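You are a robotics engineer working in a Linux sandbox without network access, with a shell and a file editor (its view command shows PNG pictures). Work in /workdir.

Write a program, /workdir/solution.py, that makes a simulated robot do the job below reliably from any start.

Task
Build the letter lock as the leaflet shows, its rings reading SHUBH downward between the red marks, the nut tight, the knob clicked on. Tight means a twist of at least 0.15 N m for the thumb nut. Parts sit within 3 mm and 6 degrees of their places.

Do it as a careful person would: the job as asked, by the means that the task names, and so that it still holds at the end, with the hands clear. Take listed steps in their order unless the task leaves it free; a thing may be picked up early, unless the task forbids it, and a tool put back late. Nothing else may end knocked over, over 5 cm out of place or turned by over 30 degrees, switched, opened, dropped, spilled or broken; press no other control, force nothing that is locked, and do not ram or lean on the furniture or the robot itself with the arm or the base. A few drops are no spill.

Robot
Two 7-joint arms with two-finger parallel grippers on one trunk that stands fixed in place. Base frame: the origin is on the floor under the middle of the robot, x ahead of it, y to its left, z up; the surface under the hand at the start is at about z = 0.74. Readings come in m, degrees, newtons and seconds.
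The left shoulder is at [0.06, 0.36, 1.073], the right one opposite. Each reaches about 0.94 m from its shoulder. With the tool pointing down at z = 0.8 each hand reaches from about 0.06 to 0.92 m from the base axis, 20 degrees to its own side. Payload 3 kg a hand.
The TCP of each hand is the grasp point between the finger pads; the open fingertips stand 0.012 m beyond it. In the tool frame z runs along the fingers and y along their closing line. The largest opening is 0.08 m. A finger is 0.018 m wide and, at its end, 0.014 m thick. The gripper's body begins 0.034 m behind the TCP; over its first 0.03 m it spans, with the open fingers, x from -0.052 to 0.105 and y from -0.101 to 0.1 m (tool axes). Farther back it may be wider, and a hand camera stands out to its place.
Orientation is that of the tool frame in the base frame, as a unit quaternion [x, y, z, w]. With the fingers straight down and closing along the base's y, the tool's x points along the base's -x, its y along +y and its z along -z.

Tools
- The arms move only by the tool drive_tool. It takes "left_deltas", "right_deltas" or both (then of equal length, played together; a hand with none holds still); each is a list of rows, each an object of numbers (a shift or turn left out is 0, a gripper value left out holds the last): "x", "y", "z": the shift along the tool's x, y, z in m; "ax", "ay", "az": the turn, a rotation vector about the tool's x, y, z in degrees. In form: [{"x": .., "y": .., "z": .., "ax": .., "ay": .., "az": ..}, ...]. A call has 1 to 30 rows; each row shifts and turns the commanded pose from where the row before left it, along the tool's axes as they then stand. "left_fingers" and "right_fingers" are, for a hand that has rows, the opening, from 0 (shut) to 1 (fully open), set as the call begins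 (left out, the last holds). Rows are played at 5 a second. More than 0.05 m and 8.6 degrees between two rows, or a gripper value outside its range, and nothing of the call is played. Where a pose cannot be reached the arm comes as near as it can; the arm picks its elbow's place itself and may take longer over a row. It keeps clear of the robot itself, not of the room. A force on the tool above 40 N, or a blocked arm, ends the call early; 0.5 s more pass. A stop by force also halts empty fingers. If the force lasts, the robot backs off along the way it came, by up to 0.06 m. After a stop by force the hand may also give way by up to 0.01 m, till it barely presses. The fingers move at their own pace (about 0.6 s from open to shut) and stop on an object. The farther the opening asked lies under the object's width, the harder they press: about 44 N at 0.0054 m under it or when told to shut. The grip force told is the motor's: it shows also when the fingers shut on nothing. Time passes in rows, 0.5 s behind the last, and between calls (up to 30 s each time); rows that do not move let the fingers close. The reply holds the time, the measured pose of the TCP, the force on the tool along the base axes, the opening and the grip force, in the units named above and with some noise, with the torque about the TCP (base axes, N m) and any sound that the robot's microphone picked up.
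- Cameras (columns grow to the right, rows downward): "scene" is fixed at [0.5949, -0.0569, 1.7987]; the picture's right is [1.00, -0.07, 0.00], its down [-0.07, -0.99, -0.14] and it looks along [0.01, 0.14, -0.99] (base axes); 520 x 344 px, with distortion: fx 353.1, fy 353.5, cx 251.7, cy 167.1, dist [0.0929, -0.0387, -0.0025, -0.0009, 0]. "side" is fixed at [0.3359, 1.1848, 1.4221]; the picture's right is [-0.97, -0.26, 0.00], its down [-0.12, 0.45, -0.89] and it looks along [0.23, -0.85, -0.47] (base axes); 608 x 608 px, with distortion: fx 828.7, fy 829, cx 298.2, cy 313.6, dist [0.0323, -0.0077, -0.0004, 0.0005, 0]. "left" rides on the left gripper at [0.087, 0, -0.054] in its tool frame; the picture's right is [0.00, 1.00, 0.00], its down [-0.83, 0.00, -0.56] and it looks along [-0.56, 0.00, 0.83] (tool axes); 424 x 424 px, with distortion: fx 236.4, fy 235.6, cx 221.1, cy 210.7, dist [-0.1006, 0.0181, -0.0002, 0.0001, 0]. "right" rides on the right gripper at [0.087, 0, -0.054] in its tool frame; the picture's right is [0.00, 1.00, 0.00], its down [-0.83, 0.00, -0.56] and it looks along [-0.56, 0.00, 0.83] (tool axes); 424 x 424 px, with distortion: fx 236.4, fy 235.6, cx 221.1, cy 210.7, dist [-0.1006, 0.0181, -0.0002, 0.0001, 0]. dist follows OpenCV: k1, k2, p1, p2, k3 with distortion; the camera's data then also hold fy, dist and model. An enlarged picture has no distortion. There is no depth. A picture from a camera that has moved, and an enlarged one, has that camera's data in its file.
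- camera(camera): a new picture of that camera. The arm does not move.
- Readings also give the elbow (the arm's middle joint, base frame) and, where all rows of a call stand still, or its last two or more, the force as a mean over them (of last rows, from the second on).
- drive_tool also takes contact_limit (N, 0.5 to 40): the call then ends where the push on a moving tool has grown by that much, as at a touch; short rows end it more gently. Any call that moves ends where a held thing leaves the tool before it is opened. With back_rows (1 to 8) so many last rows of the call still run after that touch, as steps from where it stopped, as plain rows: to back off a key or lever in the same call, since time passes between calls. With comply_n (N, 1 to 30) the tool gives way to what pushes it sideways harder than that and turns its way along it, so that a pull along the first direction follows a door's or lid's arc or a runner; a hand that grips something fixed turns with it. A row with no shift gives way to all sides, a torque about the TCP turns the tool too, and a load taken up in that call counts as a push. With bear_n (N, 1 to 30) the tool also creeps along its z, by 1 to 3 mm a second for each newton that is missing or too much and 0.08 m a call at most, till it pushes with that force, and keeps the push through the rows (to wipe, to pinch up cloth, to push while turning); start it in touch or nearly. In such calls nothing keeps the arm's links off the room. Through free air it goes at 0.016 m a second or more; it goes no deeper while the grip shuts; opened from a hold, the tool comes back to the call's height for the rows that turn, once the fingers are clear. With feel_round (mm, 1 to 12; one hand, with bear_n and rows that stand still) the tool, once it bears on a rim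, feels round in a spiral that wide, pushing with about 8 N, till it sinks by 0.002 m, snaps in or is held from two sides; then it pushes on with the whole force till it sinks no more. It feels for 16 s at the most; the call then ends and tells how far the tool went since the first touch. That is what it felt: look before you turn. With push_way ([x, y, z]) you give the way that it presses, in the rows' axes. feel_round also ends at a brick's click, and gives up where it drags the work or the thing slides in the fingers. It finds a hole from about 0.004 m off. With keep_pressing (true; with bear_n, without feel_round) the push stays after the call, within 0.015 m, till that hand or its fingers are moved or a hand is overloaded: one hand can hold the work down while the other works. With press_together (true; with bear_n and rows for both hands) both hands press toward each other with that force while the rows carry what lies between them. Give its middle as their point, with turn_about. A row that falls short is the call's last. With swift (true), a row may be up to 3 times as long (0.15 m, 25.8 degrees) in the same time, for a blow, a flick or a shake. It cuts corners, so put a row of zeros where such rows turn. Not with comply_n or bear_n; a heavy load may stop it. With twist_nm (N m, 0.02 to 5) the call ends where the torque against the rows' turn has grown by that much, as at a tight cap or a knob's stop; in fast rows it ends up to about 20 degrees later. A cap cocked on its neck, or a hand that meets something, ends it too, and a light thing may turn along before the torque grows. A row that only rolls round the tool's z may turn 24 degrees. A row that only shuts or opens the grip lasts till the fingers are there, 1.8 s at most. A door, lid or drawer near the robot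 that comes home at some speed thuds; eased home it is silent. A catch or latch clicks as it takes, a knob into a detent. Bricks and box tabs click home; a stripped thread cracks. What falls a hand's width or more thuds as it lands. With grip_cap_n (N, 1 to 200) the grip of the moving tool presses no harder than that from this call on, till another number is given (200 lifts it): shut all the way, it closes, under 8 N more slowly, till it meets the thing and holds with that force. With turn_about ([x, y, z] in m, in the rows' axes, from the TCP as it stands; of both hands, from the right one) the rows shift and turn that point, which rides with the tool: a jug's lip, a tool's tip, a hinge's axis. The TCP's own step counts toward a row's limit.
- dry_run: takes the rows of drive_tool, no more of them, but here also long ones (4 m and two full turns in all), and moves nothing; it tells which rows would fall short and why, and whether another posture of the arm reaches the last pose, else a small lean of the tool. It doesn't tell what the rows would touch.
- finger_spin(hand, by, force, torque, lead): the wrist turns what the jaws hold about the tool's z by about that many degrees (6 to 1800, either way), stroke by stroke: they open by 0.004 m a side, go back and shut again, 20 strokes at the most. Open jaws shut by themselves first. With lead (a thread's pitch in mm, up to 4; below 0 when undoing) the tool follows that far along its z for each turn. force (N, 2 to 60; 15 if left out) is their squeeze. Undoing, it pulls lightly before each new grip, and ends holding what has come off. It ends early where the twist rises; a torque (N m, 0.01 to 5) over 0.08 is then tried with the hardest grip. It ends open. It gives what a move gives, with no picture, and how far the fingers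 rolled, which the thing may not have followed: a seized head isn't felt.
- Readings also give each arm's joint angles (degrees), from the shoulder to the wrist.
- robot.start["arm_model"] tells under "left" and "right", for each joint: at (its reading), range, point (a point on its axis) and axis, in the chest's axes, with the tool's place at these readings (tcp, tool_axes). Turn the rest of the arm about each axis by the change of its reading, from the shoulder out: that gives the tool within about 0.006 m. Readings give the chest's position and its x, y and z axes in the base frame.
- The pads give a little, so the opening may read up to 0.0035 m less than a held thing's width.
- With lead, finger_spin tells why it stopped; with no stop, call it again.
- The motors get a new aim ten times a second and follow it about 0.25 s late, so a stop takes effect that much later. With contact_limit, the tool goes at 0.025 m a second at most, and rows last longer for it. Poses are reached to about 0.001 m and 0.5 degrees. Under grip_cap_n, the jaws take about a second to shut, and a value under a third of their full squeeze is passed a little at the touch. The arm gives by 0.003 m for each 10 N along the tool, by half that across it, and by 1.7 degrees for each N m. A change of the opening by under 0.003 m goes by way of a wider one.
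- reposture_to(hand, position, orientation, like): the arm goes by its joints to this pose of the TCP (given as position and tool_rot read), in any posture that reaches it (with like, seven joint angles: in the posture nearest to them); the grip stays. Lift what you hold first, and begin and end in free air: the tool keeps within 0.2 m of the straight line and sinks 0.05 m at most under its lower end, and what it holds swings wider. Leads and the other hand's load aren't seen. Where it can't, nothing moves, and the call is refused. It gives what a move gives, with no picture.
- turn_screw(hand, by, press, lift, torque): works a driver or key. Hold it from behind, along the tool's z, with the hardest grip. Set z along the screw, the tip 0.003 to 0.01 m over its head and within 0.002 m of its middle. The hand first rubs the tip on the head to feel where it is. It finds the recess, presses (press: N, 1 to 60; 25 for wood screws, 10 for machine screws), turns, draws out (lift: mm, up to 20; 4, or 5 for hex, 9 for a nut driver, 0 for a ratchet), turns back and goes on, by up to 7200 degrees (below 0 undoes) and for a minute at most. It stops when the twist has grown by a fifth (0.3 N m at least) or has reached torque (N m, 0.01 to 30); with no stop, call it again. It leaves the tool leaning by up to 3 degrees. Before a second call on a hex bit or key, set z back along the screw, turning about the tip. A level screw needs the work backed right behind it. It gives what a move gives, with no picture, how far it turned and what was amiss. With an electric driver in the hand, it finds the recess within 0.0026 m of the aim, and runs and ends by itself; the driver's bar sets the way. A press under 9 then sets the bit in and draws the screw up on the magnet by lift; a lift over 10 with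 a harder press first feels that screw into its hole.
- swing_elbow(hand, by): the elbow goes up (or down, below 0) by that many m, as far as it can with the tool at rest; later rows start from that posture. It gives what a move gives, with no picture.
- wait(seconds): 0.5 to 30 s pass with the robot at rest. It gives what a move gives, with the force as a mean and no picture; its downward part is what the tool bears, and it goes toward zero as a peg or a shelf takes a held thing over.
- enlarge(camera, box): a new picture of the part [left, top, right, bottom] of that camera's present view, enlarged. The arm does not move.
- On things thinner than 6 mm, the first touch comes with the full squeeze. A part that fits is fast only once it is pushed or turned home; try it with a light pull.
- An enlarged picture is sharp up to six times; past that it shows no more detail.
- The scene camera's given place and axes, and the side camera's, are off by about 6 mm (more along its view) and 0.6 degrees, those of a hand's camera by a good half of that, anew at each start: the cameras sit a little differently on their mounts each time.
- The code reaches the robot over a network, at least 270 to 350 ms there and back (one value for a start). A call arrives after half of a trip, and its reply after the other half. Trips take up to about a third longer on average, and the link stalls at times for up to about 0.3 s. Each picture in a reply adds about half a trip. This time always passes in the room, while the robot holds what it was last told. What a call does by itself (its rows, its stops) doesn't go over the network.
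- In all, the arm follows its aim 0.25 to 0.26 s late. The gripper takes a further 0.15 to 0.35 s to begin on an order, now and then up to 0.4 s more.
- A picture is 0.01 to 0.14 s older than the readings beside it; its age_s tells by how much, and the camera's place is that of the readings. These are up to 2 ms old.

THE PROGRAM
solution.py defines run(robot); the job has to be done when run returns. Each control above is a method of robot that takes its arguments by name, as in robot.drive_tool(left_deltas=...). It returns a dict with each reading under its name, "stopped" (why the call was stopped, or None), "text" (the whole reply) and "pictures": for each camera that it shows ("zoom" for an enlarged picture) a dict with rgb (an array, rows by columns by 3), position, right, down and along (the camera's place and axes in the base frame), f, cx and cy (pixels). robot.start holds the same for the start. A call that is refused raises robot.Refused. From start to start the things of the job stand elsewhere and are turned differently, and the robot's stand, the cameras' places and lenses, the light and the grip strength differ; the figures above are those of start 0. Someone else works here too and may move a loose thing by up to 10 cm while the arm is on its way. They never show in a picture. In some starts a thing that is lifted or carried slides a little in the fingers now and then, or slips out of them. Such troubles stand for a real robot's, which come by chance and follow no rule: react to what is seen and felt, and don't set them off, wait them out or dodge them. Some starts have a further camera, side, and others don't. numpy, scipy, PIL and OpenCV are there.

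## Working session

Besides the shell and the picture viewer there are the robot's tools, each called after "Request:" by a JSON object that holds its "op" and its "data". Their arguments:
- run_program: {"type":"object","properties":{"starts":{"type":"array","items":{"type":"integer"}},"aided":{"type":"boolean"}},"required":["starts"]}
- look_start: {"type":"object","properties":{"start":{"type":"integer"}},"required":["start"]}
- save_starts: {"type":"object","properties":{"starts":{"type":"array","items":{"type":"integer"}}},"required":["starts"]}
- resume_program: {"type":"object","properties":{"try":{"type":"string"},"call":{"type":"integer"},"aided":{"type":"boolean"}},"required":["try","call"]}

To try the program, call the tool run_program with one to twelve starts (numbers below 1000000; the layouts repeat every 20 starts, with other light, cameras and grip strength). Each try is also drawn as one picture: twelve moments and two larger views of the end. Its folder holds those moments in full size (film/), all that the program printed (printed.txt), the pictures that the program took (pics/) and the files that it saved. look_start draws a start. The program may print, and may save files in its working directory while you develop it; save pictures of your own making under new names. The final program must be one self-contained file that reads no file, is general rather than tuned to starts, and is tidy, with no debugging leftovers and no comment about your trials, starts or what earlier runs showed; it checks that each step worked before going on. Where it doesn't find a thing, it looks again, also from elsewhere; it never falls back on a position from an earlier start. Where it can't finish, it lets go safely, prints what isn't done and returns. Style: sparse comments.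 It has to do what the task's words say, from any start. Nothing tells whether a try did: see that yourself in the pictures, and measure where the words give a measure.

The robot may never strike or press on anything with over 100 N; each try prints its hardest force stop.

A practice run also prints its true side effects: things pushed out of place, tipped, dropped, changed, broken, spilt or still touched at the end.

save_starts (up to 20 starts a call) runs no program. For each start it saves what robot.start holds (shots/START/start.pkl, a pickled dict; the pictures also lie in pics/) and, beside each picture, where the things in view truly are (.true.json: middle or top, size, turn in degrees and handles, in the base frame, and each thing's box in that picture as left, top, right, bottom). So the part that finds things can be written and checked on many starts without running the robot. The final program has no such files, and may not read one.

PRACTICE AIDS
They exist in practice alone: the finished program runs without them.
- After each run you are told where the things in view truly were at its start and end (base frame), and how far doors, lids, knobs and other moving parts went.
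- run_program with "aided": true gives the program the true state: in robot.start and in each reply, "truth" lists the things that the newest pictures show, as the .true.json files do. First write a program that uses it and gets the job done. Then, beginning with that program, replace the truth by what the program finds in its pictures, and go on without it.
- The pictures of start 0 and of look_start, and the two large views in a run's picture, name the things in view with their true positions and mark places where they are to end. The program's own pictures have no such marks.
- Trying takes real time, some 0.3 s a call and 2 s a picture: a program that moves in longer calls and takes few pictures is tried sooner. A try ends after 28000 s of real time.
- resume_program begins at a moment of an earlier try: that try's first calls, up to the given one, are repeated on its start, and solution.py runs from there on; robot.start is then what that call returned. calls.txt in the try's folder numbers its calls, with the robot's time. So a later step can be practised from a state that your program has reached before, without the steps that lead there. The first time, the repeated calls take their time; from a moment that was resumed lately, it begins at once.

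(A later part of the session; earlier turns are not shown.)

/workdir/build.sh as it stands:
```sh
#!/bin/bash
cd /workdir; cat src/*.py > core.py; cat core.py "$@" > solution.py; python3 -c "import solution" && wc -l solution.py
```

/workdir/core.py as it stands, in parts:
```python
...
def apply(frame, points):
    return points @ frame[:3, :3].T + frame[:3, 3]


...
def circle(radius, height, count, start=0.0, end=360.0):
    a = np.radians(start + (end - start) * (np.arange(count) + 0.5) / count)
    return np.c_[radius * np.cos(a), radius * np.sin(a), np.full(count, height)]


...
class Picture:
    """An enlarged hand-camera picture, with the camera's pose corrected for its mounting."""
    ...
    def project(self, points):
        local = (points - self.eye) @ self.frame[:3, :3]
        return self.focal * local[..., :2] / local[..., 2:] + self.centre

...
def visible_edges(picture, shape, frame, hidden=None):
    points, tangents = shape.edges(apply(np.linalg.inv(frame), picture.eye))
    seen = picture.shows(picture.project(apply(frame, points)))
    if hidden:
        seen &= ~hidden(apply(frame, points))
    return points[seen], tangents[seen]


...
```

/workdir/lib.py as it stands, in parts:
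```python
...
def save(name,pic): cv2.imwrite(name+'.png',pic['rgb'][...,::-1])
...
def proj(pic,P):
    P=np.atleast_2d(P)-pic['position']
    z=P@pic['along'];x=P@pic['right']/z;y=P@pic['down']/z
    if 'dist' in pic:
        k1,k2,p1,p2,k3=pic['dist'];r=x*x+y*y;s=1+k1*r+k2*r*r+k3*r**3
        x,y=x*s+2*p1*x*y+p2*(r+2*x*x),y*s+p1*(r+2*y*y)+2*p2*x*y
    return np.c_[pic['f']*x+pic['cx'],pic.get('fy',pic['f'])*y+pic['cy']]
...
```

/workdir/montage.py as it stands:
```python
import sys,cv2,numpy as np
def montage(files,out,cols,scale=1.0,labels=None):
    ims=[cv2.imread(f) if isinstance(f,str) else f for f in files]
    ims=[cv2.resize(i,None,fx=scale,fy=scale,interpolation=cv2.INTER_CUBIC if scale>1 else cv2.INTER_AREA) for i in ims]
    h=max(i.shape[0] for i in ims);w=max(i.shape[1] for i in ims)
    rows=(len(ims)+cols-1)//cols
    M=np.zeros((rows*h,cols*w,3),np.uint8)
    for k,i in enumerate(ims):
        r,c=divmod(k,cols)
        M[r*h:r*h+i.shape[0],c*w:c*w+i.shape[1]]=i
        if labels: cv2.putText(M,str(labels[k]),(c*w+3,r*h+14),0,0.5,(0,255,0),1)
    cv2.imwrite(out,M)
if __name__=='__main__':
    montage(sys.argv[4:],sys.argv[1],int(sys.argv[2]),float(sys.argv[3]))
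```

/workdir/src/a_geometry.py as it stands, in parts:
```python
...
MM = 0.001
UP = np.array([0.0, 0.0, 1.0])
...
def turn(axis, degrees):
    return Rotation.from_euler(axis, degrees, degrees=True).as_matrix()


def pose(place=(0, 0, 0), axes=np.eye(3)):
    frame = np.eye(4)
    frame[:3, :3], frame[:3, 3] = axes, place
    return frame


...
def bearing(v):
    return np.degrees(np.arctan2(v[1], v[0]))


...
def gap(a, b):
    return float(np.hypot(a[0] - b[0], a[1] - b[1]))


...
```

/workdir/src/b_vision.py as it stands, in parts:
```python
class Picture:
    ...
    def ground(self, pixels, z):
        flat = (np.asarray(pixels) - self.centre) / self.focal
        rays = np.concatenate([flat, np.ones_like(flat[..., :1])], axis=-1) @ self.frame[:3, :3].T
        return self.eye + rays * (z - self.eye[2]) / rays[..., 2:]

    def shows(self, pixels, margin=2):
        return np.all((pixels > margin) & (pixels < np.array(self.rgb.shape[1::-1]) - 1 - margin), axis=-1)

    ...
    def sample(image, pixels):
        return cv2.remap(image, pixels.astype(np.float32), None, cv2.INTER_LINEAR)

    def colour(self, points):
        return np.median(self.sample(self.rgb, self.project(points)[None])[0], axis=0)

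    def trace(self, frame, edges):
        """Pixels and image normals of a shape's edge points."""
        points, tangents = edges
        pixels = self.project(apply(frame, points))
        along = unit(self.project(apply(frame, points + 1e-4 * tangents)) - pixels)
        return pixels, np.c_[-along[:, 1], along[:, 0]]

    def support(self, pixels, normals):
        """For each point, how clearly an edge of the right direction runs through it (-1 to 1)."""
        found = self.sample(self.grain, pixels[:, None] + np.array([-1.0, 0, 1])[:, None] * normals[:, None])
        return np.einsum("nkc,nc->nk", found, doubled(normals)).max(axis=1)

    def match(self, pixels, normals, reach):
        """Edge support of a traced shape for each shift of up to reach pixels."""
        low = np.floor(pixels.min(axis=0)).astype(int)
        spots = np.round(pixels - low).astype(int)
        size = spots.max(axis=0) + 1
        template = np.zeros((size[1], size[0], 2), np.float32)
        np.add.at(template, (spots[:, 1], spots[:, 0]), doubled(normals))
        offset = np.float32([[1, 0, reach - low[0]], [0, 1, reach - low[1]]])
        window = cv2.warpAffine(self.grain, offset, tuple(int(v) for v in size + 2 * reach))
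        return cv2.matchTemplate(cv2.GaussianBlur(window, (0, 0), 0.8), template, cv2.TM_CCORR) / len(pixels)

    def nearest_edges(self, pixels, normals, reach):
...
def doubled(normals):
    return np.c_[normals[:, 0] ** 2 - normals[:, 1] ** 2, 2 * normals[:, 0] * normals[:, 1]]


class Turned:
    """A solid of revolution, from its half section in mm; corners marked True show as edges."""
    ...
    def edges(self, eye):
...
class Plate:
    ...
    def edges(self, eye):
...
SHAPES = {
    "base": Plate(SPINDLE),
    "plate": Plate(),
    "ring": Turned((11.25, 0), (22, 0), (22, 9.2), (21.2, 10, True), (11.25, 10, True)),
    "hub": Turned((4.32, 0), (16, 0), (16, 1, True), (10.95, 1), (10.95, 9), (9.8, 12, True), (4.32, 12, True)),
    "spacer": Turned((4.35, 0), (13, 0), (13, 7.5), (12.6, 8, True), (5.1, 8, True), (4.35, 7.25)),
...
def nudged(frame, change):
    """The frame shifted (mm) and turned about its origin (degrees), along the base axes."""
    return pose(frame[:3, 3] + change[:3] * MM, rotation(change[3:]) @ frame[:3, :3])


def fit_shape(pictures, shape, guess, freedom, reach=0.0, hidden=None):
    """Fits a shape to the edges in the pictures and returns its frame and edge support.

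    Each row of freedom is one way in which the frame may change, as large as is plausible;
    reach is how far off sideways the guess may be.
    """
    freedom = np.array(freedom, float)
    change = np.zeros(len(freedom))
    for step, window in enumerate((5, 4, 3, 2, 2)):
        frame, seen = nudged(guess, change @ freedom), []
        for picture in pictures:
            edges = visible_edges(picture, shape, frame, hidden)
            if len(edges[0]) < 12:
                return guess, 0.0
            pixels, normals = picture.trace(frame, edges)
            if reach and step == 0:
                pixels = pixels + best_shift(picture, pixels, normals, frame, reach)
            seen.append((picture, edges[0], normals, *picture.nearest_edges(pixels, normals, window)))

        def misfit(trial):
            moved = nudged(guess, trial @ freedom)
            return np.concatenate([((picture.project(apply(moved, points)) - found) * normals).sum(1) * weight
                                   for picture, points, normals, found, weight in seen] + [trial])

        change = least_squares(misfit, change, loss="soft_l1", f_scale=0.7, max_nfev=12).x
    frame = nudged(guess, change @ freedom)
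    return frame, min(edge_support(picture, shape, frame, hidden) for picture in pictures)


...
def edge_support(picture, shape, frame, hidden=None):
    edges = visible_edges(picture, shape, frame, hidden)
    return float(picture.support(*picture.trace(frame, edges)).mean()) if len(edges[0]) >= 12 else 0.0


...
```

Request:
{"op": "run_program", "data": {"starts": [1,8,17,19], "aided": true}}

```text
start 1: the program ran to its end; ended at 139 s after 61 calls; force stops 0; side effects: none; picture: runs/007_start1/film.png
truly, at the start (base frame, m): steel hub middle [0.674, 0.063, 0.764], turned -90.0 degrees; letter ring middle [0.661, -0.19, 0.763], turned -79.0 degrees; steel hub middle [0.674, 0.131, 0.764], turned -90.0 degrees; letter ring middle [0.674, -0.265, 0.763], turned 110.0 degrees; steel hub middle [0.674, 0.199, 0.764], turned -90.0 degrees; letter ring middle [0.674, -0.343, 0.763], turned -130.0 degrees; steel hub middle [0.743, 0.11, 0.764], turned 95.0 degrees; letter ring middle [0.749, -0.226, 0.763], turned 40.0 degrees; steel hub middle [0.744, 0.165, 0.764], turned -90.0 degrees; letter ring middle [0.749, -0.304, 0.763], turned -70.0 degrees; copper spacer middle [0.805, 0.18, 0.762], turned 29.0 degrees; shackle bar middle [0.834, -0.202, 0.811], turned -90.0 degrees; end plate middle [0.834, 0.1, 0.771], turned -90.0 degrees; thumb nut middle [0.834, -0.277, 0.767], turned -90.0 degrees; bar knob middle [0.832, -0.322, 0.771], turned 170.0 degrees; lock spindle middle [0.729, -0.055, 0.812], turned -90.0 degrees
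truly, at the end (base frame, m): steel hub middle [0.674, 0.063, 0.764], turned -90.0 degrees; letter ring middle [0.661, -0.19, 0.763], turned -79.0 degrees; steel hub middle [0.674, 0.131, 0.764], turned -90.0 degrees; letter ring middle [0.674, -0.265, 0.763], turned 110.0 degrees; steel hub middle [0.674, 0.199, 0.764], turned -90.0 degrees; letter ring middle [0.674, -0.343, 0.763], turned -130.0 degrees; steel hub middle [0.743, 0.11, 0.764], turned 95.0 degrees; letter ring middle [0.749, -0.226, 0.763], turned 40.0 degrees; steel hub middle [0.744, 0.165, 0.764], turned -90.0 degrees; letter ring middle [0.749, -0.304, 0.763], turned -70.0 degrees; copper spacer middle [0.805, 0.18, 0.762], turned 29.0 degrees; shackle bar middle [0.834, -0.202, 0.811], turned -90.0 degrees; end plate middle [0.834, 0.1, 0.771], turned -90.0 degrees; thumb nut middle [0.834, -0.277, 0.767], turned -90.0 degrees; bar knob middle [0.832, -0.322, 0.771], turned 170.0 degrees
left [-0.9  1.1  3.4] [ 0.06  0.25 -0.36] [674.2 199.4 758.6] [0.674 0.199 0.764] 0.96 [-3.8 28.1 -8.8 98.1 43.9 74.3 52.7]
touch stopped in row 19 (left hand): the force on the tool changed by as much as was asked; the commanded pose now lies on the row's line, as far along as the tool got 0.7585 [ 0.2 -0.5 -0.2]
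[ -0.9 -30.5 -14.  150.9  -8.1  59.1  -8.7] 78.6
right [ -1.1  -1.2 -17. ] [0.14 0.06 0.21] [ 674.6 -343.1  759. ] [ 0.674 -0.343  0.763] 0.92 [-14.   36.2 -13.   84.4  41.   86.2  46.3]
touch stopped in row 21 (right hand): the force on the tool changed by as much as was asked; the commanded pose now lies on the row's line, as far along as the tool got 0.7584 [0.5 0.7 0.7]
[ -3.6 -30.5 -11.5 151.4  -6.8  58.6 -10.1] 139.1

start 8: the program ran to its end; ended at 140 s after 63 calls; force stops 0; side effects: none; picture: runs/007_start8/film.png
truly, at the start (base frame, m): steel hub middle [0.674, 0.213, 0.764], turned -90.0 degrees; letter ring middle [0.674, -0.037, 0.763], turned -20.0 degrees; steel hub middle [0.674, 0.281, 0.764], turned -90.0 degrees; letter ring middle [0.674, -0.115, 0.763], turned 110.0 degrees; steel hub middle [0.685, 0.348, 0.764], turned 167.0 degrees; letter ring middle [0.674, -0.193, 0.763], turned -130.0 degrees; steel hub middle [0.744, 0.247, 0.764], turned -90.0 degrees; letter ring middle [0.749, -0.076, 0.763], turned 40.0 degrees; steel hub middle [0.744, 0.315, 0.764], turned -90.0 degrees; letter ring middle [0.749, -0.154, 0.763], turned -70.0 degrees; copper spacer middle [0.861, 0.309, 0.762], turned 79.0 degrees; shackle bar middle [0.834, -0.052, 0.811], turned -90.0 degrees; end plate middle [0.834, 0.25, 0.771], turned -90.0 degrees; thumb nut middle [0.834, -0.127, 0.767], turned -90.0 degrees; bar knob middle [0.834, -0.192, 0.771], turned -90.0 degrees; lock spindle middle [0.729, 0.095, 0.812], turned -90.0 degrees
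truly, at the end (base frame, m): steel hub middle [0.674, 0.213, 0.764], turned -90.0 degrees; letter ring middle [0.674, -0.037, 0.763], turned -20.0 degrees; steel hub middle [0.674, 0.281, 0.764], turned -90.0 degrees; letter ring middle [0.674, -0.115, 0.763], turned 110.0 degrees; steel hub middle [0.685, 0.348, 0.764], turned 167.0 degrees; letter ring middle [0.674, -0.193, 0.763], turned -130.0 degrees; steel hub middle [0.744, 0.247, 0.764], turned -90.0 degrees; letter ring middle [0.749, -0.076, 0.763], turned 40.0 degrees; steel hub middle [0.744, 0.315, 0.764], turned -90.0 degrees; letter ring middle [0.749, -0.154, 0.763], turned -70.0 degrees; copper spacer middle [0.861, 0.309, 0.762], turned 79.0 degrees; shackle bar middle [0.834, -0.052, 0.811], turned -90.0 degrees; end plate middle [0.834, 0.25, 0.771], turned -90.0 degrees; thumb nut middle [0.834, -0.127, 0.767], turned -90.0 degrees; bar knob middle [0.834, -0.192, 0.771], turned -90.0 degrees
left [ 2.   1.9 -1. ] [-0.24 -0.29  0.04] [673.8 281.1 758.6] [0.674 0.281 0.764] 0.98 [-16.4  30.8  -2.8  92.6  38.1  78.5  50.7]
touch stopped in row 18 (left hand): the force on the tool changed by as much as was asked; the commanded pose now lies on the row's line, as far along as the tool got 0.7583 [-1.  -0.4 -0.1]
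[-11.5 -29.9  -4.  151.5  -2.1  58.2 -14.1] 81.0
right [ 0.1 -3.9  1.5] [-0.21 -0.03 -0.15] [ 673.8 -192.3  758.8] [ 0.674 -0.193  0.763] 0.94 [ -0.5  28.1 -12.4  98.2  45.4  75.2  52.1]
touch stopped in row 17 (right hand): the force on the tool changed by as much as was asked; the commanded pose now lies on the row's line, as far along as the tool got 0.7585 [ 0.1  0.7 -0.1]
[  0.9 -30.9 -16.  151.4  -9.5  58.7  -8. ] 140.2

start 17: the program ran to its end; ended at 136 s after 58 calls; force stops 0; side effects: none; picture: runs/007_start17/film.png
truly, at the start (base frame, m): steel hub middle [0.592, 0.103, 0.764], turned -45.0 degrees; letter ring middle [0.574, -0.137, 0.763], turned -20.0 degrees; steel hub middle [0.574, 0.181, 0.764], turned -90.0 degrees; letter ring middle [0.574, -0.215, 0.763], turned 110.0 degrees; steel hub middle [0.574, 0.249, 0.764], turned -90.0 degrees; letter ring middle [0.574, -0.293, 0.763], turned -130.0 degrees; steel hub middle [0.644, 0.147, 0.764], turned -90.0 degrees; letter ring middle [0.649, -0.176, 0.763], turned 40.0 degrees; steel hub middle [0.644, 0.215, 0.764], turned -90.0 degrees; letter ring middle [0.649, -0.254, 0.763], turned -70.0 degrees; copper spacer middle [0.828, -0.053, 0.744], turned 105.0 degrees; shackle bar middle [0.734, -0.152, 0.811], turned -90.0 degrees; end plate middle [0.734, 0.15, 0.771], turned -90.0 degrees; thumb nut middle [0.734, -0.227, 0.767], turned -90.0 degrees; bar knob middle [0.751, -0.277, 0.771], turned 12.0 degrees; lock spindle middle [0.629, -0.005, 0.812], turned -90.0 degrees
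truly, at the end (base frame, m): steel hub middle [0.592, 0.103, 0.764], turned -45.0 degrees; letter ring middle [0.574, -0.137, 0.763], turned -20.0 degrees; steel hub middle [0.574, 0.181, 0.764], turned -90.0 degrees; letter ring middle [0.574, -0.215, 0.763], turned 110.0 degrees; steel hub middle [0.574, 0.249, 0.764], turned -90.0 degrees; letter ring middle [0.574, -0.293, 0.763], turned -130.0 degrees; steel hub middle [0.644, 0.147, 0.764], turned -90.0 degrees; letter ring middle [0.649, -0.176, 0.763], turned 40.0 degrees; steel hub middle [0.644, 0.215, 0.764], turned -90.0 degrees; letter ring middle [0.649, -0.254, 0.763], turned -70.0 degrees; copper spacer middle [0.828, -0.053, 0.744], turned 105.0 degrees; shackle bar middle [0.734, -0.152, 0.811], turned -90.0 degrees; end plate middle [0.734, 0.15, 0.771], turned -90.0 degrees; thumb nut middle [0.734, -0.227, 0.767], turned -90.0 degrees; bar knob middle [0.751, -0.277, 0.771], turned 11.0 degrees
skip 0 -10 1.0510787690250594
left [-4.8  0.1  0.2] [0.39 0.07 0.43] [574.1 249.1 758.7] [0.574 0.249 0.764] 0.96 [-12.   14.6  -6.8 117.5  39.9  72.   45. ]
touch stopped in row 19 (left hand): the force on the tool changed by as much as was asked; the commanded pose now lies on the row's line, as far along as the tool got 0.7584 [ 0.6  0.6 -0.6]
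[ -7.9 -30.1  -7.6 151.5  -4.5  58.6 -12.5] 77.0
skip 0 -10 1.0879742783970718
right [-1.3  4.2 -1.5] [ 0.31 -0.06 -0.09] [ 573.8 -293.4  759. ] [ 0.574 -0.293  0.763] 0.94 [  6.1  19.2 -31.  113.5  44.6  79.2  39. ]
touch stopped in row 22 (right hand): the force on the tool changed by as much as was asked; the commanded pose now lies on the row's line, as far along as the tool got 0.7584 [0.1 0.1 0.9]
[ 12.2 -32.6 -26.7 150.8 -16.1  59.8  -2.6] 135.6

start 19: the program ran to its end; ended at 145 s after 64 calls; force stops 0; side effects: none; picture: runs/007_start19/film.png
truly, at the start (base frame, m): steel hub middle [0.674, 0.013, 0.764], turned -90.0 degrees; letter ring middle [0.674, -0.237, 0.763], turned -20.0 degrees; steel hub middle [0.663, 0.089, 0.764], turned -6.0 degrees; letter ring middle [0.674, -0.315, 0.763], turned 110.0 degrees; steel hub middle [0.673, 0.165, 0.764], turned -28.0 degrees; letter ring middle [0.674, -0.393, 0.763], turned -130.0 degrees; steel hub middle [0.744, 0.047, 0.764], turned -90.0 degrees; letter ring middle [0.749, -0.276, 0.763], turned 40.0 degrees; steel hub middle [0.744, 0.115, 0.764], turned -90.0 degrees; letter ring middle [0.749, -0.354, 0.763], turned -70.0 degrees; copper spacer middle [0.567, 0.125, 0.744], turned -80.0 degrees; shackle bar middle [0.834, -0.252, 0.811], turned -90.0 degrees; end plate middle [0.834, 0.05, 0.771], turned -90.0 degrees; thumb nut middle [0.834, -0.327, 0.767], turned -90.0 degrees; bar knob middle [0.834, -0.392, 0.771], turned -90.0 degrees; lock spindle middle [0.729, -0.105, 0.812], turned -90.0 degrees
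truly, at the end (base frame, m): steel hub middle [0.674, 0.013, 0.764], turned -90.0 degrees; letter ring middle [0.674, -0.237, 0.763], turned -20.0 degrees; steel hub middle [0.663, 0.089, 0.764], turned -6.0 degrees; letter ring middle [0.674, -0.315, 0.763], turned 110.0 degrees; steel hub middle [0.673, 0.165, 0.764], turned -28.0 degrees; letter ring middle [0.674, -0.393, 0.763], turned -130.0 degrees; steel hub middle [0.744, 0.047, 0.764], turned -90.0 degrees; letter ring middle [0.749, -0.276, 0.763], turned 40.0 degrees; steel hub middle [0.744, 0.115, 0.764], turned -90.0 degrees; letter ring middle [0.749, -0.354, 0.763], turned -70.0 degrees; copper spacer middle [0.567, 0.125, 0.744], turned -80.0 degrees; shackle bar middle [0.834, -0.252, 0.811], turned -90.0 degrees; end plate middle [0.834, 0.05, 0.771], turned -90.0 degrees; thumb nut middle [0.834, -0.327, 0.767], turned -90.0 degrees; bar knob middle [0.834, -0.392, 0.771], turned -90.0 degrees
left [ 1.2  0.7 -1.3] [-0.08  0.52 -0.24] [673.1 165.3 758.8] [0.673 0.165 0.764] 0.96 [ -8.8  26.6   0.6 100.9  41.9  69.8  55.4]
touch stopped in row 18 (left hand): the force on the tool changed by as much as was asked; the commanded pose now lies on the row's line, as far along as the tool got 0.7583 [ 0.  -0.3  0.5]
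[ -7.9 -29.8  -7.3 151.5  -3.9  58.  -12.3] 82.4
right [ 4.8 -1.3 -0.5] [ 0.32  0.03 -0.02] [ 673.7 -392.4  758.8] [ 0.674 -0.393  0.763] 0.95 [-18.   41.2 -13.8  76.4  40.5  90.9  44.7]
touch stopped in row 17 (right hand): the force on the tool changed by as much as was asked; the commanded pose now lies on the row's line, as far along as the tool got 0.7584 [ 0.6  0.3 -0.2]
[ -2.3 -30.1 -12.6 151.3  -7.6  58.3  -9.3] 144.6
```

```bash
cd /workdir; ls runs
```

```text
002_start0
003_start0
004_start0
005_start0
006_start0
007_start1
007_start17
007_start19
007_start8
```

```bash
cd /workdir; cat > dev.py <<'E'
from core import *
import pickle,time,sys,glob
from montage import montage
np.set_printoptions(precision=2,suppress=True,linewidth=200)
def repic(d,m=None):
    n=d['nominal']
    p=Picture(dict(rgb=d['rgb'],f=d['focal'],cx=d['centre'][0],cy=d['centre'][1],position=n[:3,3],right=n[:3,0],down=n[:3,1],along=n[:3,2]),np.linalg.inv(n)@d['frame'] if m is None else m)
    return p
def overlay(pic,items,s=1,hidden=None):
    im=cv2.resize(pic.rgb[...,::-1],None,fx=s,fy=s,interpolation=cv2.INTER_CUBIC)
    for shape,frame in items:
        e=visible_edges(pic,shape,frame,hidden)
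        for p in pic.project(apply(frame,e[0])): cv2.circle(im,tuple(np.round(((p+.5)*s-.5)*4).astype(int)),3,(0,255,0),-1,cv2.LINE_AA,2)
    return im
NAMES={'steel hub':'hub','letter ring':'ring','copper spacer':'spacer','shackle bar':'bar','end plate':'plate','thumb nut':'nut','bar knob':'knob','lock spindle':'base'}
E
python3 -c "
from dev import *
ims=[]
for s in (17,8):
    o=pickle.load(open(f'runs/007_start{s}/survey.pkl','rb'))
    ims+=[t[2]['rgb'][...,::-1] for t in o['tiles']]
montage(ims,'v/a.png',5,.8)
"
```

```text
(no output)
```

View /workdir/v/a.png

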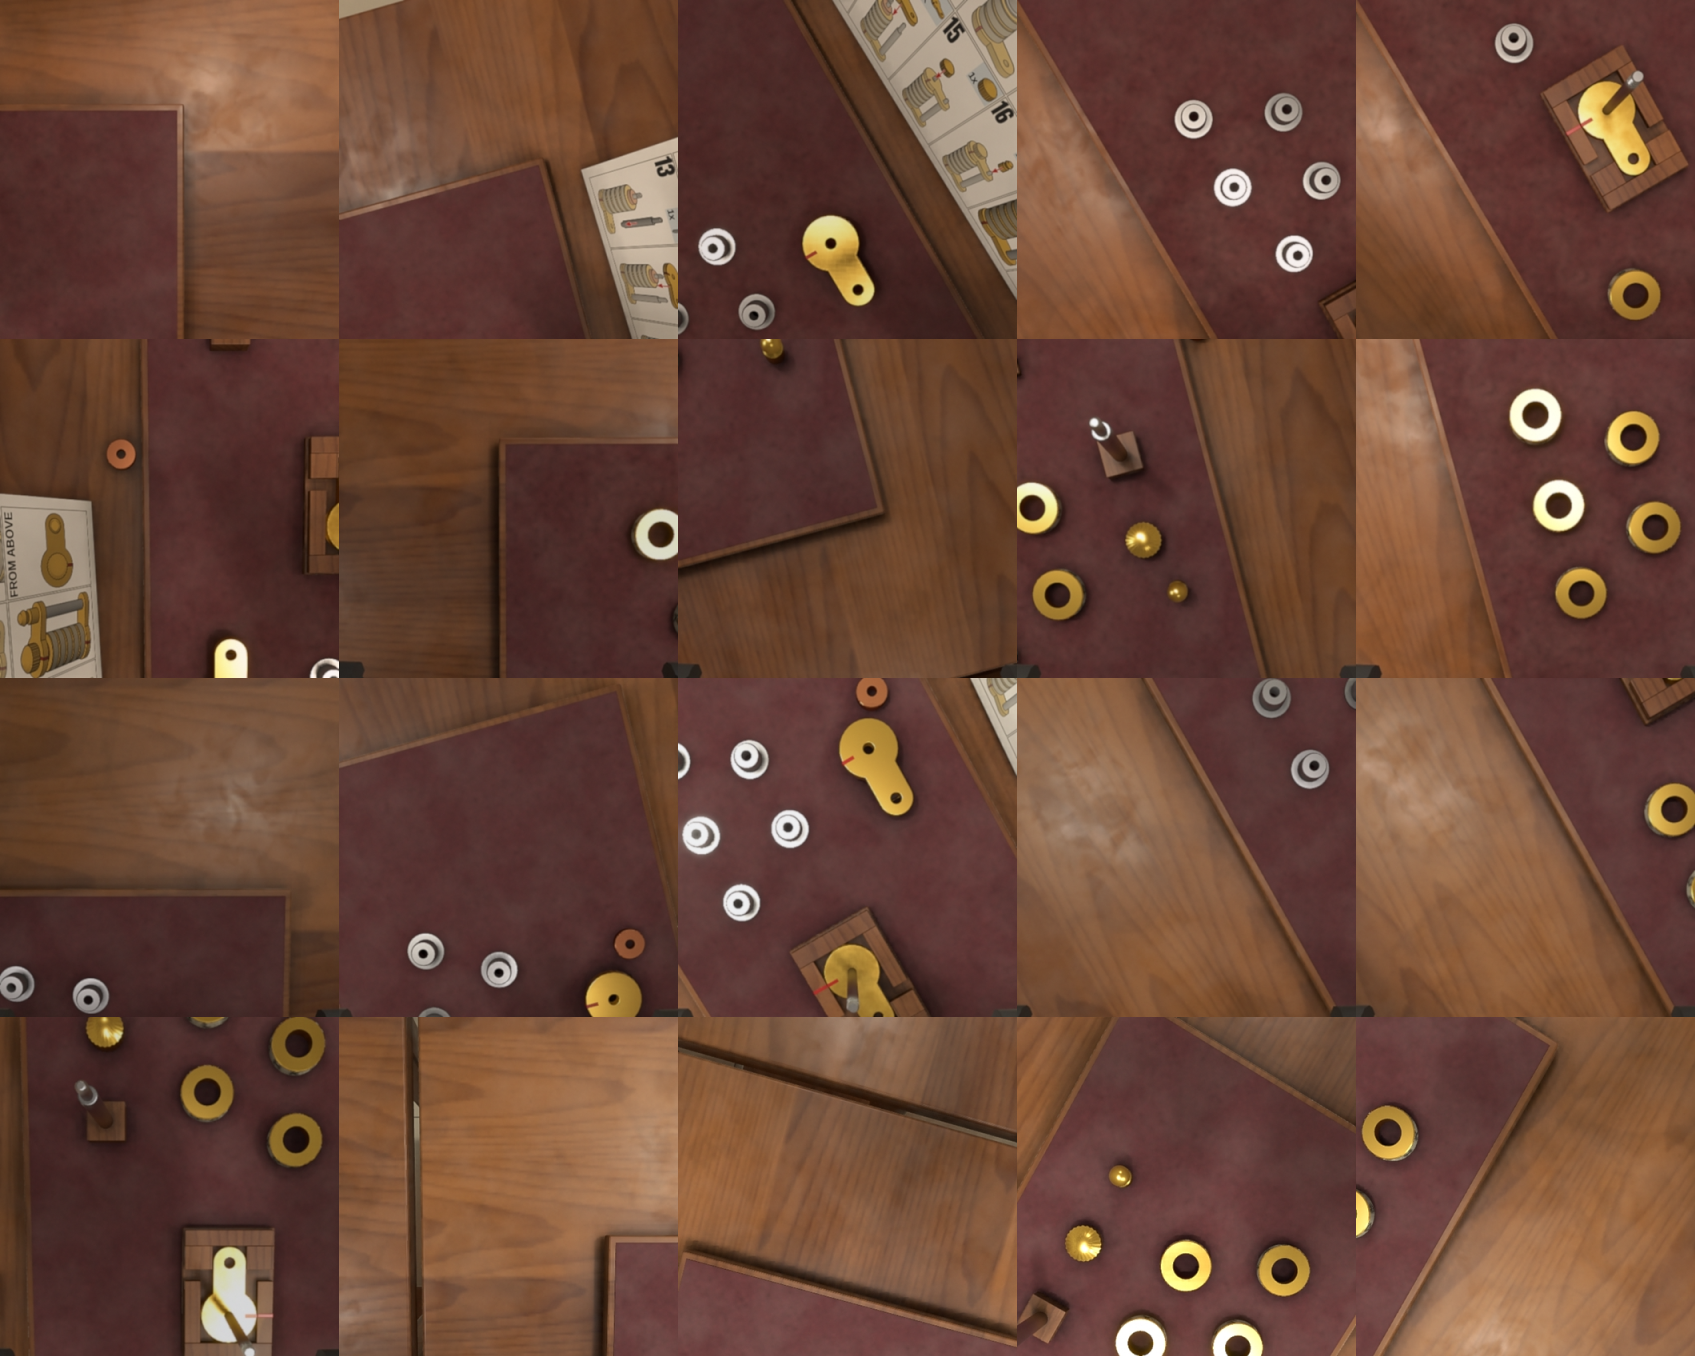

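```bash
cd /workdir; cat > t_col.py <<'E'
from dev import *
import lib,json
def col(pic,P):
    u=lib.proj(pic,P);ok=(u>3).all(1)&(u[:,0]<420)&(u[:,1]<270)
    return cv2.remap(cv2.blur(pic['rgb'],(3,3)),u[ok][None].astype(np.float32),None,1)[0].astype(float) if ok.sum()>5 else None
for i in range(20):
    d=pickle.load(open(f'shots/{i}/start.pkl','rb'))
    s=np.array([t['centre'] for t in json.load(open(f'shots/{i}/pics/000_scene.true.json'))['things'] if t['name']=='lock spindle'][0])
    line=f'{i:2d}'
    for c,sg in (('left',1),('right',-1)):
        pic=d['pictures'][c];g=np.random.rand(300,2)
        m=col(pic,np.c_[s[0]-.11+g[:,0]*.25,s[1]+sg*(.335+g[:,1]*.05),np.full(300,.758)])
        w=col(pic,np.c_[s[0]-.25+g[:,0]*.1,s[1]+sg*(g[:,1]*.4),np.full(300,.74)])
        for x in (m,w):
            if x is None: line+=' | -';continue
            line+=' | rg %.2f-%.2f bg %.2f-%.2f'%(*np.percentile(x[:,0]/x[:,1],[3,97]),*np.percentile(x[:,2]/x[:,1],[3,97]))
    print(line)
E
python3 t_col.py
```

```text
 0 | rg 1.44-1.60 bg 0.98-1.04 | rg 1.19-1.42 bg 0.65-0.85 | rg 1.51-1.71 bg 0.98-1.02 | rg 1.32-1.52 bg 0.60-0.77
 1 | rg 1.62-1.81 bg 0.94-1.02 | rg 1.34-1.58 bg 0.62-0.83 | rg 1.51-1.71 bg 1.03-1.08 | rg 1.36-1.55 bg 0.65-0.82
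 2 | rg 1.69-1.87 bg 0.90-0.94 | rg 1.43-1.67 bg 0.58-0.75 | rg 1.58-1.80 bg 0.96-1.00 | rg 1.35-1.59 bg 0.60-0.78
 3 | rg 1.65-1.83 bg 0.90-0.94 | rg 1.33-1.63 bg 0.57-0.78 | rg 1.60-1.84 bg 0.92-0.97 | rg 1.40-1.61 bg 0.59-0.75
 4 | rg 1.54-1.73 bg 0.91-0.95 | rg 1.26-1.49 bg 0.60-0.78 | rg 1.63-1.85 bg 0.89-0.93 | rg 1.38-1.62 bg 0.58-0.75
 5 | rg 1.62-1.80 bg 0.93-0.97 | rg 1.35-1.58 bg 0.59-0.77 | rg 1.55-1.77 bg 0.93-0.98 | rg 1.38-1.55 bg 0.59-0.73
 6 | rg 1.47-1.63 bg 1.00-1.03 | rg 1.22-1.43 bg 0.67-0.84 | rg 1.49-1.68 bg 0.98-1.02 | rg 1.25-1.48 bg 0.63-0.83
 7 | rg 1.55-1.79 bg 0.73-1.00 | rg 1.27-1.55 bg 0.59-0.86 | rg 1.56-1.81 bg 0.92-1.00 | rg 1.30-1.57 bg 0.57-0.84
 8 | rg 1.61-1.79 bg 0.95-0.98 | rg 1.39-1.58 bg 0.59-0.77 | rg 1.56-1.76 bg 0.94-1.00 | rg 1.33-1.54 bg 0.59-0.77
 9 | rg 1.59-1.77 bg 0.96-1.00 | rg 1.34-1.55 bg 0.62-0.79 | rg 1.68-1.88 bg 0.92-0.96 | rg 1.43-1.65 bg 0.59-0.74
10 | rg 1.53-1.69 bg 1.00-1.04 | rg 1.24-1.48 bg 0.65-0.88 | rg 1.60-1.82 bg 0.89-0.94 | rg 1.31-1.57 bg 0.56-0.82
11 | rg 1.61-1.80 bg 0.92-0.96 | rg 1.34-1.54 bg 0.60-0.78 | rg 1.66-1.88 bg 0.90-0.95 | rg 1.42-1.64 bg 0.55-0.74
12 | rg 1.50-1.67 bg 0.98-1.04 | rg 1.25-1.49 bg 0.62-0.83 | rg 1.61-1.84 bg 0.93-0.98 | rg 1.39-1.57 bg 0.61-0.74
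13 | rg 1.66-1.88 bg 0.88-0.93 | rg 1.36-1.65 bg 0.55-0.77 | rg 1.65-1.88 bg 0.90-0.95 | rg 1.37-1.63 bg 0.54-0.77
14 | rg 1.56-1.77 bg 0.65-1.00 | rg 1.31-1.62 bg 0.57-0.80 | rg 1.92-2.19 bg 0.82-0.87 | rg 1.62-1.92 bg 0.51-0.69
15 | rg 1.66-1.92 bg 0.64-0.93 | rg 1.49-1.65 bg 0.57-0.71 | rg 1.54-1.77 bg 0.95-1.00 | rg 1.44-1.59 bg 0.58-0.72
16 | rg 1.56-1.71 bg 0.96-0.99 | rg 1.25-1.53 bg 0.59-0.82 | rg 1.62-1.81 bg 0.93-0.97 | rg 1.36-1.59 bg 0.60-0.76
17 | rg 1.68-1.90 bg 0.90-0.95 | - | rg 1.62-1.89 bg 0.91-0.98 | rg 1.36-1.65 bg 0.57-0.77
18 | rg 1.65-1.82 bg 0.91-0.95 | rg 1.41-1.58 bg 0.62-0.74 | rg 1.59-1.80 bg 0.94-0.98 | rg 1.39-1.58 bg 0.60-0.74
19 | rg 1.45-1.63 bg 1.02-1.07 | rg 1.19-1.44 bg 0.62-0.86 | rg 1.64-1.88 bg 0.88-0.95 | rg 1.29-1.58 bg 0.61-0.80
```

```bash
cd /workdir; cat > t_det.py <<'E'
from dev import *
SLIDE=[(8,0,0,0,0,0),(0,8,0,0,0,0)];RISE=[(0,0,2,0,0,0)];SPIN=[(0,0,0,0,0,5)]
def spots(picture, shape, z, axes=np.eye(3), blocks=4, least=0.25):
    size=picture.rgb.shape[0]/blocks;found=[];reach=int(size/2)+3
    middle=axes@(shape.height/2*UP)
    for block in np.ndindex(blocks,blocks):
        pixel=(np.array(block)+.5)*size
        frame=pose(picture.ground(pixel,z+middle[2])-middle,axes)
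        scores=picture.match(*picture.trace(frame,shape.edges(apply(np.linalg.inv(frame),picture.eye))),reach)
        for row,column in np.argwhere((scores>least)&(scores==cv2.dilate(scores,np.ones((15,15),np.uint8)))):
            found.append((scores[row,column],pose(picture.ground(pixel+[column-reach,row-reach],z+middle[2])-middle,axes)))
    return sorted(found,key=lambda f:-f[0])
DISC=Turned((0,0),(23.7,0),(23.7,8,True),(0,8))
mat=.7585
for s in sys.argv[1:]:
    o=pickle.load(open(glob.glob(f'runs/*_start{s}/survey.pkl')[-1],'rb'))
    T=[(NAMES.get(t['name']),np.array(t['centre'])) for t in o['truth']]
    res={};t0=time.time()
    for side,P,d in o['tiles']:
        pic=repic(d,o['cal'][side])
        for kind,z in (('base',mat+.006),('plate',mat+.009),('ring',mat),('hub',mat),('spacer',mat),('spacer',.74),('nut',mat),('knob',mat),('bar',mat+.004)):
            sh=SHAPES[kind];done=[]
            for sc,f in spots(pic,DISC if kind in('base','plate') else sh,z,blocks=6 if kind=='bar' else 4)[:14]:
                if any(gap(f[:3,3],q)<.008 for q in done): continue
                done.append(f[:3,3]);fr=SLIDE+RISE
                if kind in('base','plate'):
                    f=max((f@pose(axes=turn('z',a)) for a in range(0,360,4)),key=lambda f:edge_support(pic,SHAPES['plate'],f));fr=fr+SPIN
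                g,sup=fit_shape([pic],sh,f,fr)
                c=g[:3,3]+(g[:3,0]*.018 if kind in('base','plate') else 0)
                near=min(T,key=lambda t:gap(t[1],c));e=gap(near[1],c)
                lab='OK' if near[0]==kind and e<.006 else (near[0] if e<.035 else 'bg')
                res.setdefault((kind,lab),[]).append(round(sup,2))
    print('start',s,round(time.time()-t0,1))
    for kind in SHAPES: print(' ',kind,{l:(sorted(v)[::-1][:8 if l=='OK' else 1]) for (k,l),v in res.items() if k==kind})
E
python3 t_det.py 1 8 17 19
```

```text
start 1 16.3
  base {'bg': [0.27], 'plate': [0.81], 'hub': [0.37], 'OK': [0.94], 'base': [0.73], 'ring': [0.81], 'nut': [0.26], 'knob': [0.31]}
  plate {'bg': [0.65], 'OK': [0.99, 0.97], 'hub': [0.3], 'base': [0.88], 'ring': [0.81], 'knob': [0.33], 'nut': [0.47]}
  ring {'bg': [0.34], 'hub': [0.67], 'spacer': [0.45], 'plate': [0.5], 'base': [0.39], 'OK': [0.99, 0.99, 0.99, 0.99, 0.99, 0.99, 0.98, 0.98], 'ring': [0.69], 'nut': [0.62], 'knob': [0.48], 'bar': [0.39]}
  hub {'OK': [0.99, 0.98, 0.98, 0.98, 0.98, 0.98, 0.98, 0.98], 'spacer': [0.68], 'plate': [0.44], 'base': [0.52], 'bg': [0.37], 'ring': [0.81], 'knob': [0.61], 'nut': [0.61], 'bar': [0.4]}
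  spacer {'OK': [0.99, 0.99], 'hub': [0.94], 'plate': [0.71], 'bg': [0.95], 'base': [0.86], 'ring': [0.77], 'nut': [0.73], 'knob': [0.73]}
  nut {'bg': [0.49], 'hub': [0.99], 'spacer': [0.77], 'plate': [0.63], 'base': [0.87], 'ring': [0.8], 'OK': [0.93, 0.93], 'knob': [0.52], 'nut': [0.28]}
  knob {'bg': [0.57], 'hub': [0.94], 'spacer': [0.65], 'plate': [0.58], 'base': [0.55], 'ring': [0.99], 'OK': [0.87, 0.81], 'nut': [0.64], 'knob': [0.47], 'bar': [0.91]}
  bar {'bg': [0.63], 'hub': [0.5], 'spacer': [0.62], 'base': [0.38], 'plate': [0.05], 'knob': [0.5], 'ring': [0.48], 'OK': [0.9], 'nut': [0.48], 'bar': [0.32]}
start 8 16.3
  base {'hub': [0.48], 'bg': [0.57], 'plate': [0.77], 'spacer': [0.21], 'OK': [0.95, 0.86], 'base': [0.41], 'ring': [0.66], 'bar': [0.33], 'nut': [0.56]}
  plate {'hub': [0.4], 'bg': [0.59], 'plate': [0.98], 'spacer': [0.26], 'OK': [0.98], 'base': [0.84], 'ring': [0.71], 'bar': [0.44], 'nut': [0.47]}
  ring {'hub': [0.73], 'plate': [0.53], 'spacer': [0.52], 'base': [0.51], 'OK': [0.99, 0.99, 0.99, 0.98, 0.98, 0.98, 0.98, 0.97], 'ring': [0.96], 'nut': [0.62], 'bar': [0.42], 'bg': [0.4], 'knob': [0.47]}
  hub {'OK': [0.99, 0.99, 0.99, 0.99, 0.98, 0.98, 0.98, 0.98], 'spacer': [0.69], 'plate': [0.47], 'base': [0.53], 'bg': [0.41], 'ring': [0.7], 'bar': [0.48], 'nut': [0.49], 'knob': [0.64]}
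  spacer {'hub': [0.95], 'OK': [0.98, 0.98, 0.96, 0.95], 'plate': [0.73], 'bg': [0.97], 'base': [0.75], 'ring': [0.8], 'nut': [0.64], 'bar': [0.51], 'knob': [0.85]}
  nut {'hub': [1.0], 'bg': [0.6], 'spacer': [0.97], 'plate': [0.63], 'base': [0.66], 'ring': [0.73], 'OK': [0.93, 0.91]}
  knob {'hub': [0.95], 'bg': [0.56], 'spacer': [0.59], 'plate': [0.56], 'base': [0.85], 'ring': [0.96], 'bar': [0.77], 'nut': [0.67], 'OK': [0.93]}
  bar {'bg': [0.56], 'hub': [0.5], 'spacer': [0.44], 'base': [0.5], 'OK': [0.85], 'bar': [0.41], 'knob': [0.6], 'ring': [0.57], 'nut': [0.48]}
start 17 20.1
  base {'bg': [0.57], 'plate': [0.81], 'hub': [0.26], 'OK': [0.95], 'ring': [0.58], 'base': [0.34], 'spacer': [0.29], 'nut': [0.38], 'bar': [0.29]}
  plate {'bg': [0.52], 'OK': [0.99, 0.34], 'plate': [0.43], 'hub': [0.35], 'base': [0.9], 'ring': [0.69], 'spacer': [0.29], 'nut': [0.39], 'bar': [0.21]}
  ring {'bg': [0.51], 'hub': [0.58], 'plate': [0.5], 'OK': [0.99, 0.99, 0.99, 0.99, 0.99, 0.99, 0.99, 0.98], 'spacer': [0.49], 'nut': [0.53], 'bar': [0.47], 'ring': [0.34]}
  hub {'bg': [0.58], 'OK': [0.99, 0.99, 0.99, 0.98, 0.98, 0.98, 0.98, 0.98], 'plate': [0.53], 'ring': [0.69], 'base': [0.45], 'spacer': [0.61], 'knob': [0.55], 'nut': [0.62], 'bar': [0.38]}
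  spacer {'bg': [0.63], 'hub': [0.95], 'plate': [0.79], 'base': [0.72], 'ring': [0.76], 'OK': [0.98, 0.98], 'knob': [0.5], 'nut': [0.62], 'bar': [0.5]}
  nut {'bg': [0.84], 'hub': [1.0], 'plate': [0.7], 'ring': [0.77], 'base': [0.61], 'spacer': [0.98], 'knob': [0.46], 'OK': [0.93], 'bar': [0.45]}
  knob {'bg': [0.72], 'hub': [0.97], 'plate': [0.61], 'ring': [0.99], 'base': [0.62], 'spacer': [0.67], 'OK': [0.91, 0.73], 'knob': [0.53], 'bar': [0.78], 'nut': [0.57]}
  bar {'bg': [0.57], 'plate': [0.46], 'hub': [0.79], 'base': [0.35], 'spacer': [0.59], 'OK': [0.92, 0.41], 'knob': [0.67], 'nut': [0.58], 'bar': [0.4], 'ring': [0.68]}
start 19 18.2
  base {'bg': [0.73], 'plate': [0.79], 'hub': [0.34], 'spacer': [0.47], 'OK': [0.99, 0.9], 'base': [0.39], 'ring': [0.83], 'nut': [0.37], 'bar': [0.23]}
  plate {'bg': [0.73], 'OK': [0.99, 0.99], 'hub': [0.36], 'spacer': [0.34], 'base': [0.89], 'plate': [0.37], 'ring': [0.79], 'nut': [0.33], 'bar': [0.23]}
  ring {'bg': [0.31], 'hub': [0.72], 'plate': [0.5], 'spacer': [0.52], 'base': [0.39], 'OK': [0.99, 0.99, 0.99, 0.99, 0.99, 0.99, 0.99, 0.98], 'nut': [0.58], 'ring': [0.4], 'bar': [0.39]}
  hub {'bg': [0.56], 'OK': [0.99, 0.99, 0.99, 0.99, 0.99, 0.99, 0.99, 0.98], 'plate': [0.48], 'spacer': [0.68], 'hub': [0.59], 'base': [0.5], 'ring': [0.75], 'nut': [0.53], 'knob': [0.58], 'bar': [0.59]}
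  spacer {'bg': [0.7], 'hub': [0.95], 'plate': [0.74], 'OK': [0.99, 0.99, 0.97, 0.97], 'base': [0.76], 'ring': [0.8], 'knob': [0.81], 'nut': [0.64], 'bar': [0.58]}
  nut {'bg': [0.8], 'hub': [1.0], 'plate': [0.63], 'spacer': [0.98], 'base': [0.69], 'ring': [0.79], 'OK': [0.91, 0.91], 'bar': [0.56]}
  knob {'bg': [0.71], 'hub': [0.97], 'plate': [0.61], 'spacer': [0.74], 'base': [0.62], 'ring': [0.99], 'OK': [0.92], 'nut': [0.6], 'bar': [0.79]}
  bar {'bg': [0.81], 'hub': [0.53], 'plate': [0.4], 'spacer': [0.39], 'base': [0.56], 'ring': [0.55], 'knob': [0.65], 'nut': [0.44], 'OK': [0.88], 'bar': [0.36]}
```

```bash
cd /workdir; python3 - <<'E'
s=open('src/b_vision.py').read()
a=s.index('    def support(self');b=s.index('    def match(self')
s=s[:a]+'''    def support(self, pixels, normals, slack):
        """For each point, how clearly an edge of the right direction runs within slack pixels of it (0 to 1)."""
        found, strength = self.nearest_edges(pixels, normals, 2 * slack)
        aligned = np.sum(self.sample(self.grain, found[None])[0] * doubled(normals), axis=1)
        return np.maximum(aligned, 0) * np.sqrt(strength) * np.exp(-np.sum((found - pixels) ** 2, axis=1) / (2 * slack ** 2))

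'''+s[b:]
s=s.replace('''    return float(picture.support(*picture.trace(frame, edges)).mean()) if len(edges[0]) >= 12 else 0.0
''','''    if len(edges[0]) < 12:
        return 0.0
    slack = max(0.6, 0.25 * MM * picture.focal / np.linalg.norm(frame[:3, 3] - picture.eye))
    return float(picture.support(*picture.trace(frame, edges), slack).mean())
''')
open('src/b_vision.py','w').write(s)
s=open('t_det.py').read()
s=s.replace("res.setdefault((kind,lab),[]).append(round(sup,2))","""
                e=sh.edges(apply(np.linalg.inv(g),pic.eye))[0]
                if pic.shows(pic.project(apply(g,e))).mean()<.95: continue
                r,h={'ring':(16,10),'hub':(7,12),'spacer':(9,8),'nut':(10,15),'knob':(4,24),'bar':(1.5,96)}.get(kind,(18,8))
                col=pic.colour(apply(g,circle(r,h,24)*MM)).astype(float)+1;out=pic.colour(apply(g,circle(sh.radius/MM+6,4,24)*MM)).astype(float)+1
                res.setdefault((kind,lab),[]).append((round(sup,2),int(col[0]),round(float(col[1]/col[0]),2),round(float(col[2]/col[1]),2),round(float(out[1]/out[0]),2)))""")
s=s[:s.index("    print('start',s")].replace("res={};","").replace("mat=.7585","mat=.7585;res={}")+"""
for kind in SHAPES:
    v=np.array(res[kind,'OK']);v=v[v[:,0]>.4];print(kind,len(v),'min',v.min(0),'max',v.max(0))
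    print('    ',{l:max(v) for (k,l),v in res.items() if k==kind and l!='OK' and max(v)[0]>.45})
"""
open('t_det.py','w').write(s)
E
./build.sh; python3 t_det.py 1 8 17 19
```

```text
508 solution.py
base 2 min [  0.79 240.     0.82   0.47   0.65] max [  0.8  256.     1.     0.65   0.7 ]
     {'plate': (0.65, 222, 0.82, 0.46, 0.53)}
plate 3 min [  0.7  174.     0.78   0.41   0.53] max [  0.76 222.     0.85   0.46   0.65]
     {'base': (0.71, 240, 0.82, 0.47, 0.64)}
ring 26 min [  0.57 138.     0.76   0.38   0.56] max [  0.8  256.     1.     1.     0.64]
     {}
hub 35 min [  0.61 129.     0.93   0.92   0.54] max [  0.78 256.     1.06   1.02   0.68]
     {}
spacer 10 min [  0.51 138.     0.58   0.61   0.59] max [  0.91 251.     0.99   0.98   0.78]
     {'hub': (0.51, 201, 1.05, 1.01, 0.72), 'bg': (0.56, 201, 1.0, 1.01, 0.84), 'ring': (0.65, 40, 0.55, 0.84, 0.78), 'knob': (0.46, 146, 0.73, 0.36, 0.62)}
nut 5 min [  0.83 139.     0.74   0.35   0.6 ] max [  0.85 177.     0.78   0.41   0.63]
     {'hub': (0.98, 163, 0.98, 0.99, 0.63), 'spacer': (0.92, 159, 0.58, 0.61, 0.65)}
knob 5 min [  0.51 130.     0.73   0.36   0.59] max [  0.64 184.     0.79   0.44   0.64]
     {'hub': (0.78, 202, 1.01, 1.01, 1.0), 'ring': (0.84, 64, 0.59, 0.71, 1.0)}
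bar 4 min [  0.54 112.     0.93   0.93   0.67] max [  0.73 256.     1.     1.     0.76]
     {'ring': (0.49, 65, 0.6, 0.69, 0.63)}
```

```bash
cd /workdir; cat > t_glyph.py <<'E'
from dev import *
c=np.load('cal0.npy')[1];M=nudged(np.eye(4),c)
out=pickle.load(open('runs/004_start0/rings.pkl','rb'))
acc=np.zeros((60,720));W=np.zeros(720);strips=[]
for yaw,t,d in out:
    pic=Picture(d,M);g=pose(np.r_[t['centre'][:2],.7585])
    f,s=fit_shape([pic],SHAPES['ring'],g,[(3,0,0,0,0,0),(0,3,0,0,0,0),(0,0,2,0,0,0)],reach=.004)
    th=np.arange(720)/2+t['yaw'];z=(60-np.arange(60)-.5)/6
    P=np.stack([np.c_[22.1*np.cos(np.radians(th)),22.1*np.sin(np.radians(th)),np.full(720,h)] for h in z])*MM
    im=pic.sample(pic.rgb,pic.project(P+f[:3,3])).mean(2)
    w=np.maximum(0,np.cos(np.radians(th-bearing(pic.eye-f[:3,3])))-.7)
    bg=cv2.blur(cv2.dilate(im[12:50].mean(0)[None],np.ones((1,31))),(31,1))
    if s>.5: acc+=im/bg*w;W+=w
A=acc/W;np.save('band.npy',A)
im=cv2.resize(np.clip(A*230,0,255).astype(np.uint8),None,fx=2.6,fy=2.6*.87,interpolation=cv2.INTER_CUBIC);im=cv2.cvtColor(im,8)
for k in range(8): cv2.line(im,(int((k*90+.5)*2.6),0),(int((k*90+.5)*2.6),200),(0,0,255))
cv2.imwrite('v/a.png',im)
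B=np.clip((1-A[10:54])/.8,0,1)
for k in range(8):
    r=np.roll(B,-k*90+30,1)[:,:61];m=r.max(0)>.5;x=np.where(m)[0];print(k*45,(x[0]-30)/2,(x[-1]-30)/2,np.where(r.max(1)>.5)[0][[0,-1]]+10)
E
python3 t_glyph.py
```

```text
0 -15.0 15.0 [10 53]
45 -15.0 15.0 [10 53]
90 -15.0 15.0 [10 53]
135 -15.0 15.0 [18 52]
180 -15.0 15.0 [17 52]
225 -15.0 15.0 [35 53]
270 -15.0 15.0 [10 53]
315 -15.0 15.0 [10 53]
```

View /workdir/v/a.png

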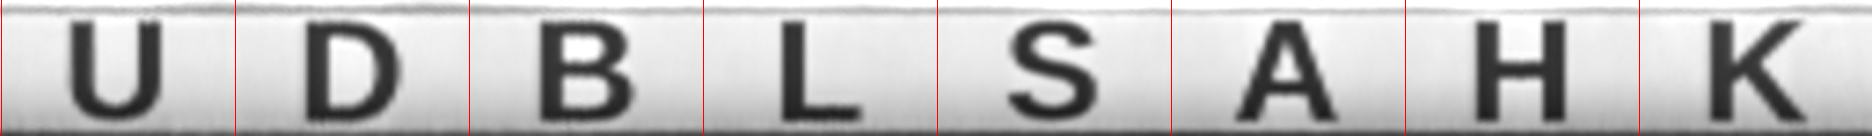

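```bash
cd /workdir
ls . src; cat src/b_vision.py | sed -n 1,75p | head -5; wc -l src/*
```

```text
.:
__pycache__
band.npy
build.sh
cal0.npy
core.py
dev.py
fit0.py
kin.py
lib.py
montage.py
pics
prof.py
runs
shots
solution.py
src
start0
t_col.py
t_det.py
t_glyph.py
t_survey.py
unwrap.py
v

src:
a_geometry.py
b_vision.py
c_arm.py
class Picture:
    """An enlarged hand-camera picture, with the camera's pose corrected for its mounting."""

    def __init__(self, data, mounting):
        self.rgb = data["rgb"]
   96 src/a_geometry.py
  239 src/b_vision.py
  173 src/c_arm.py
  508 total
```

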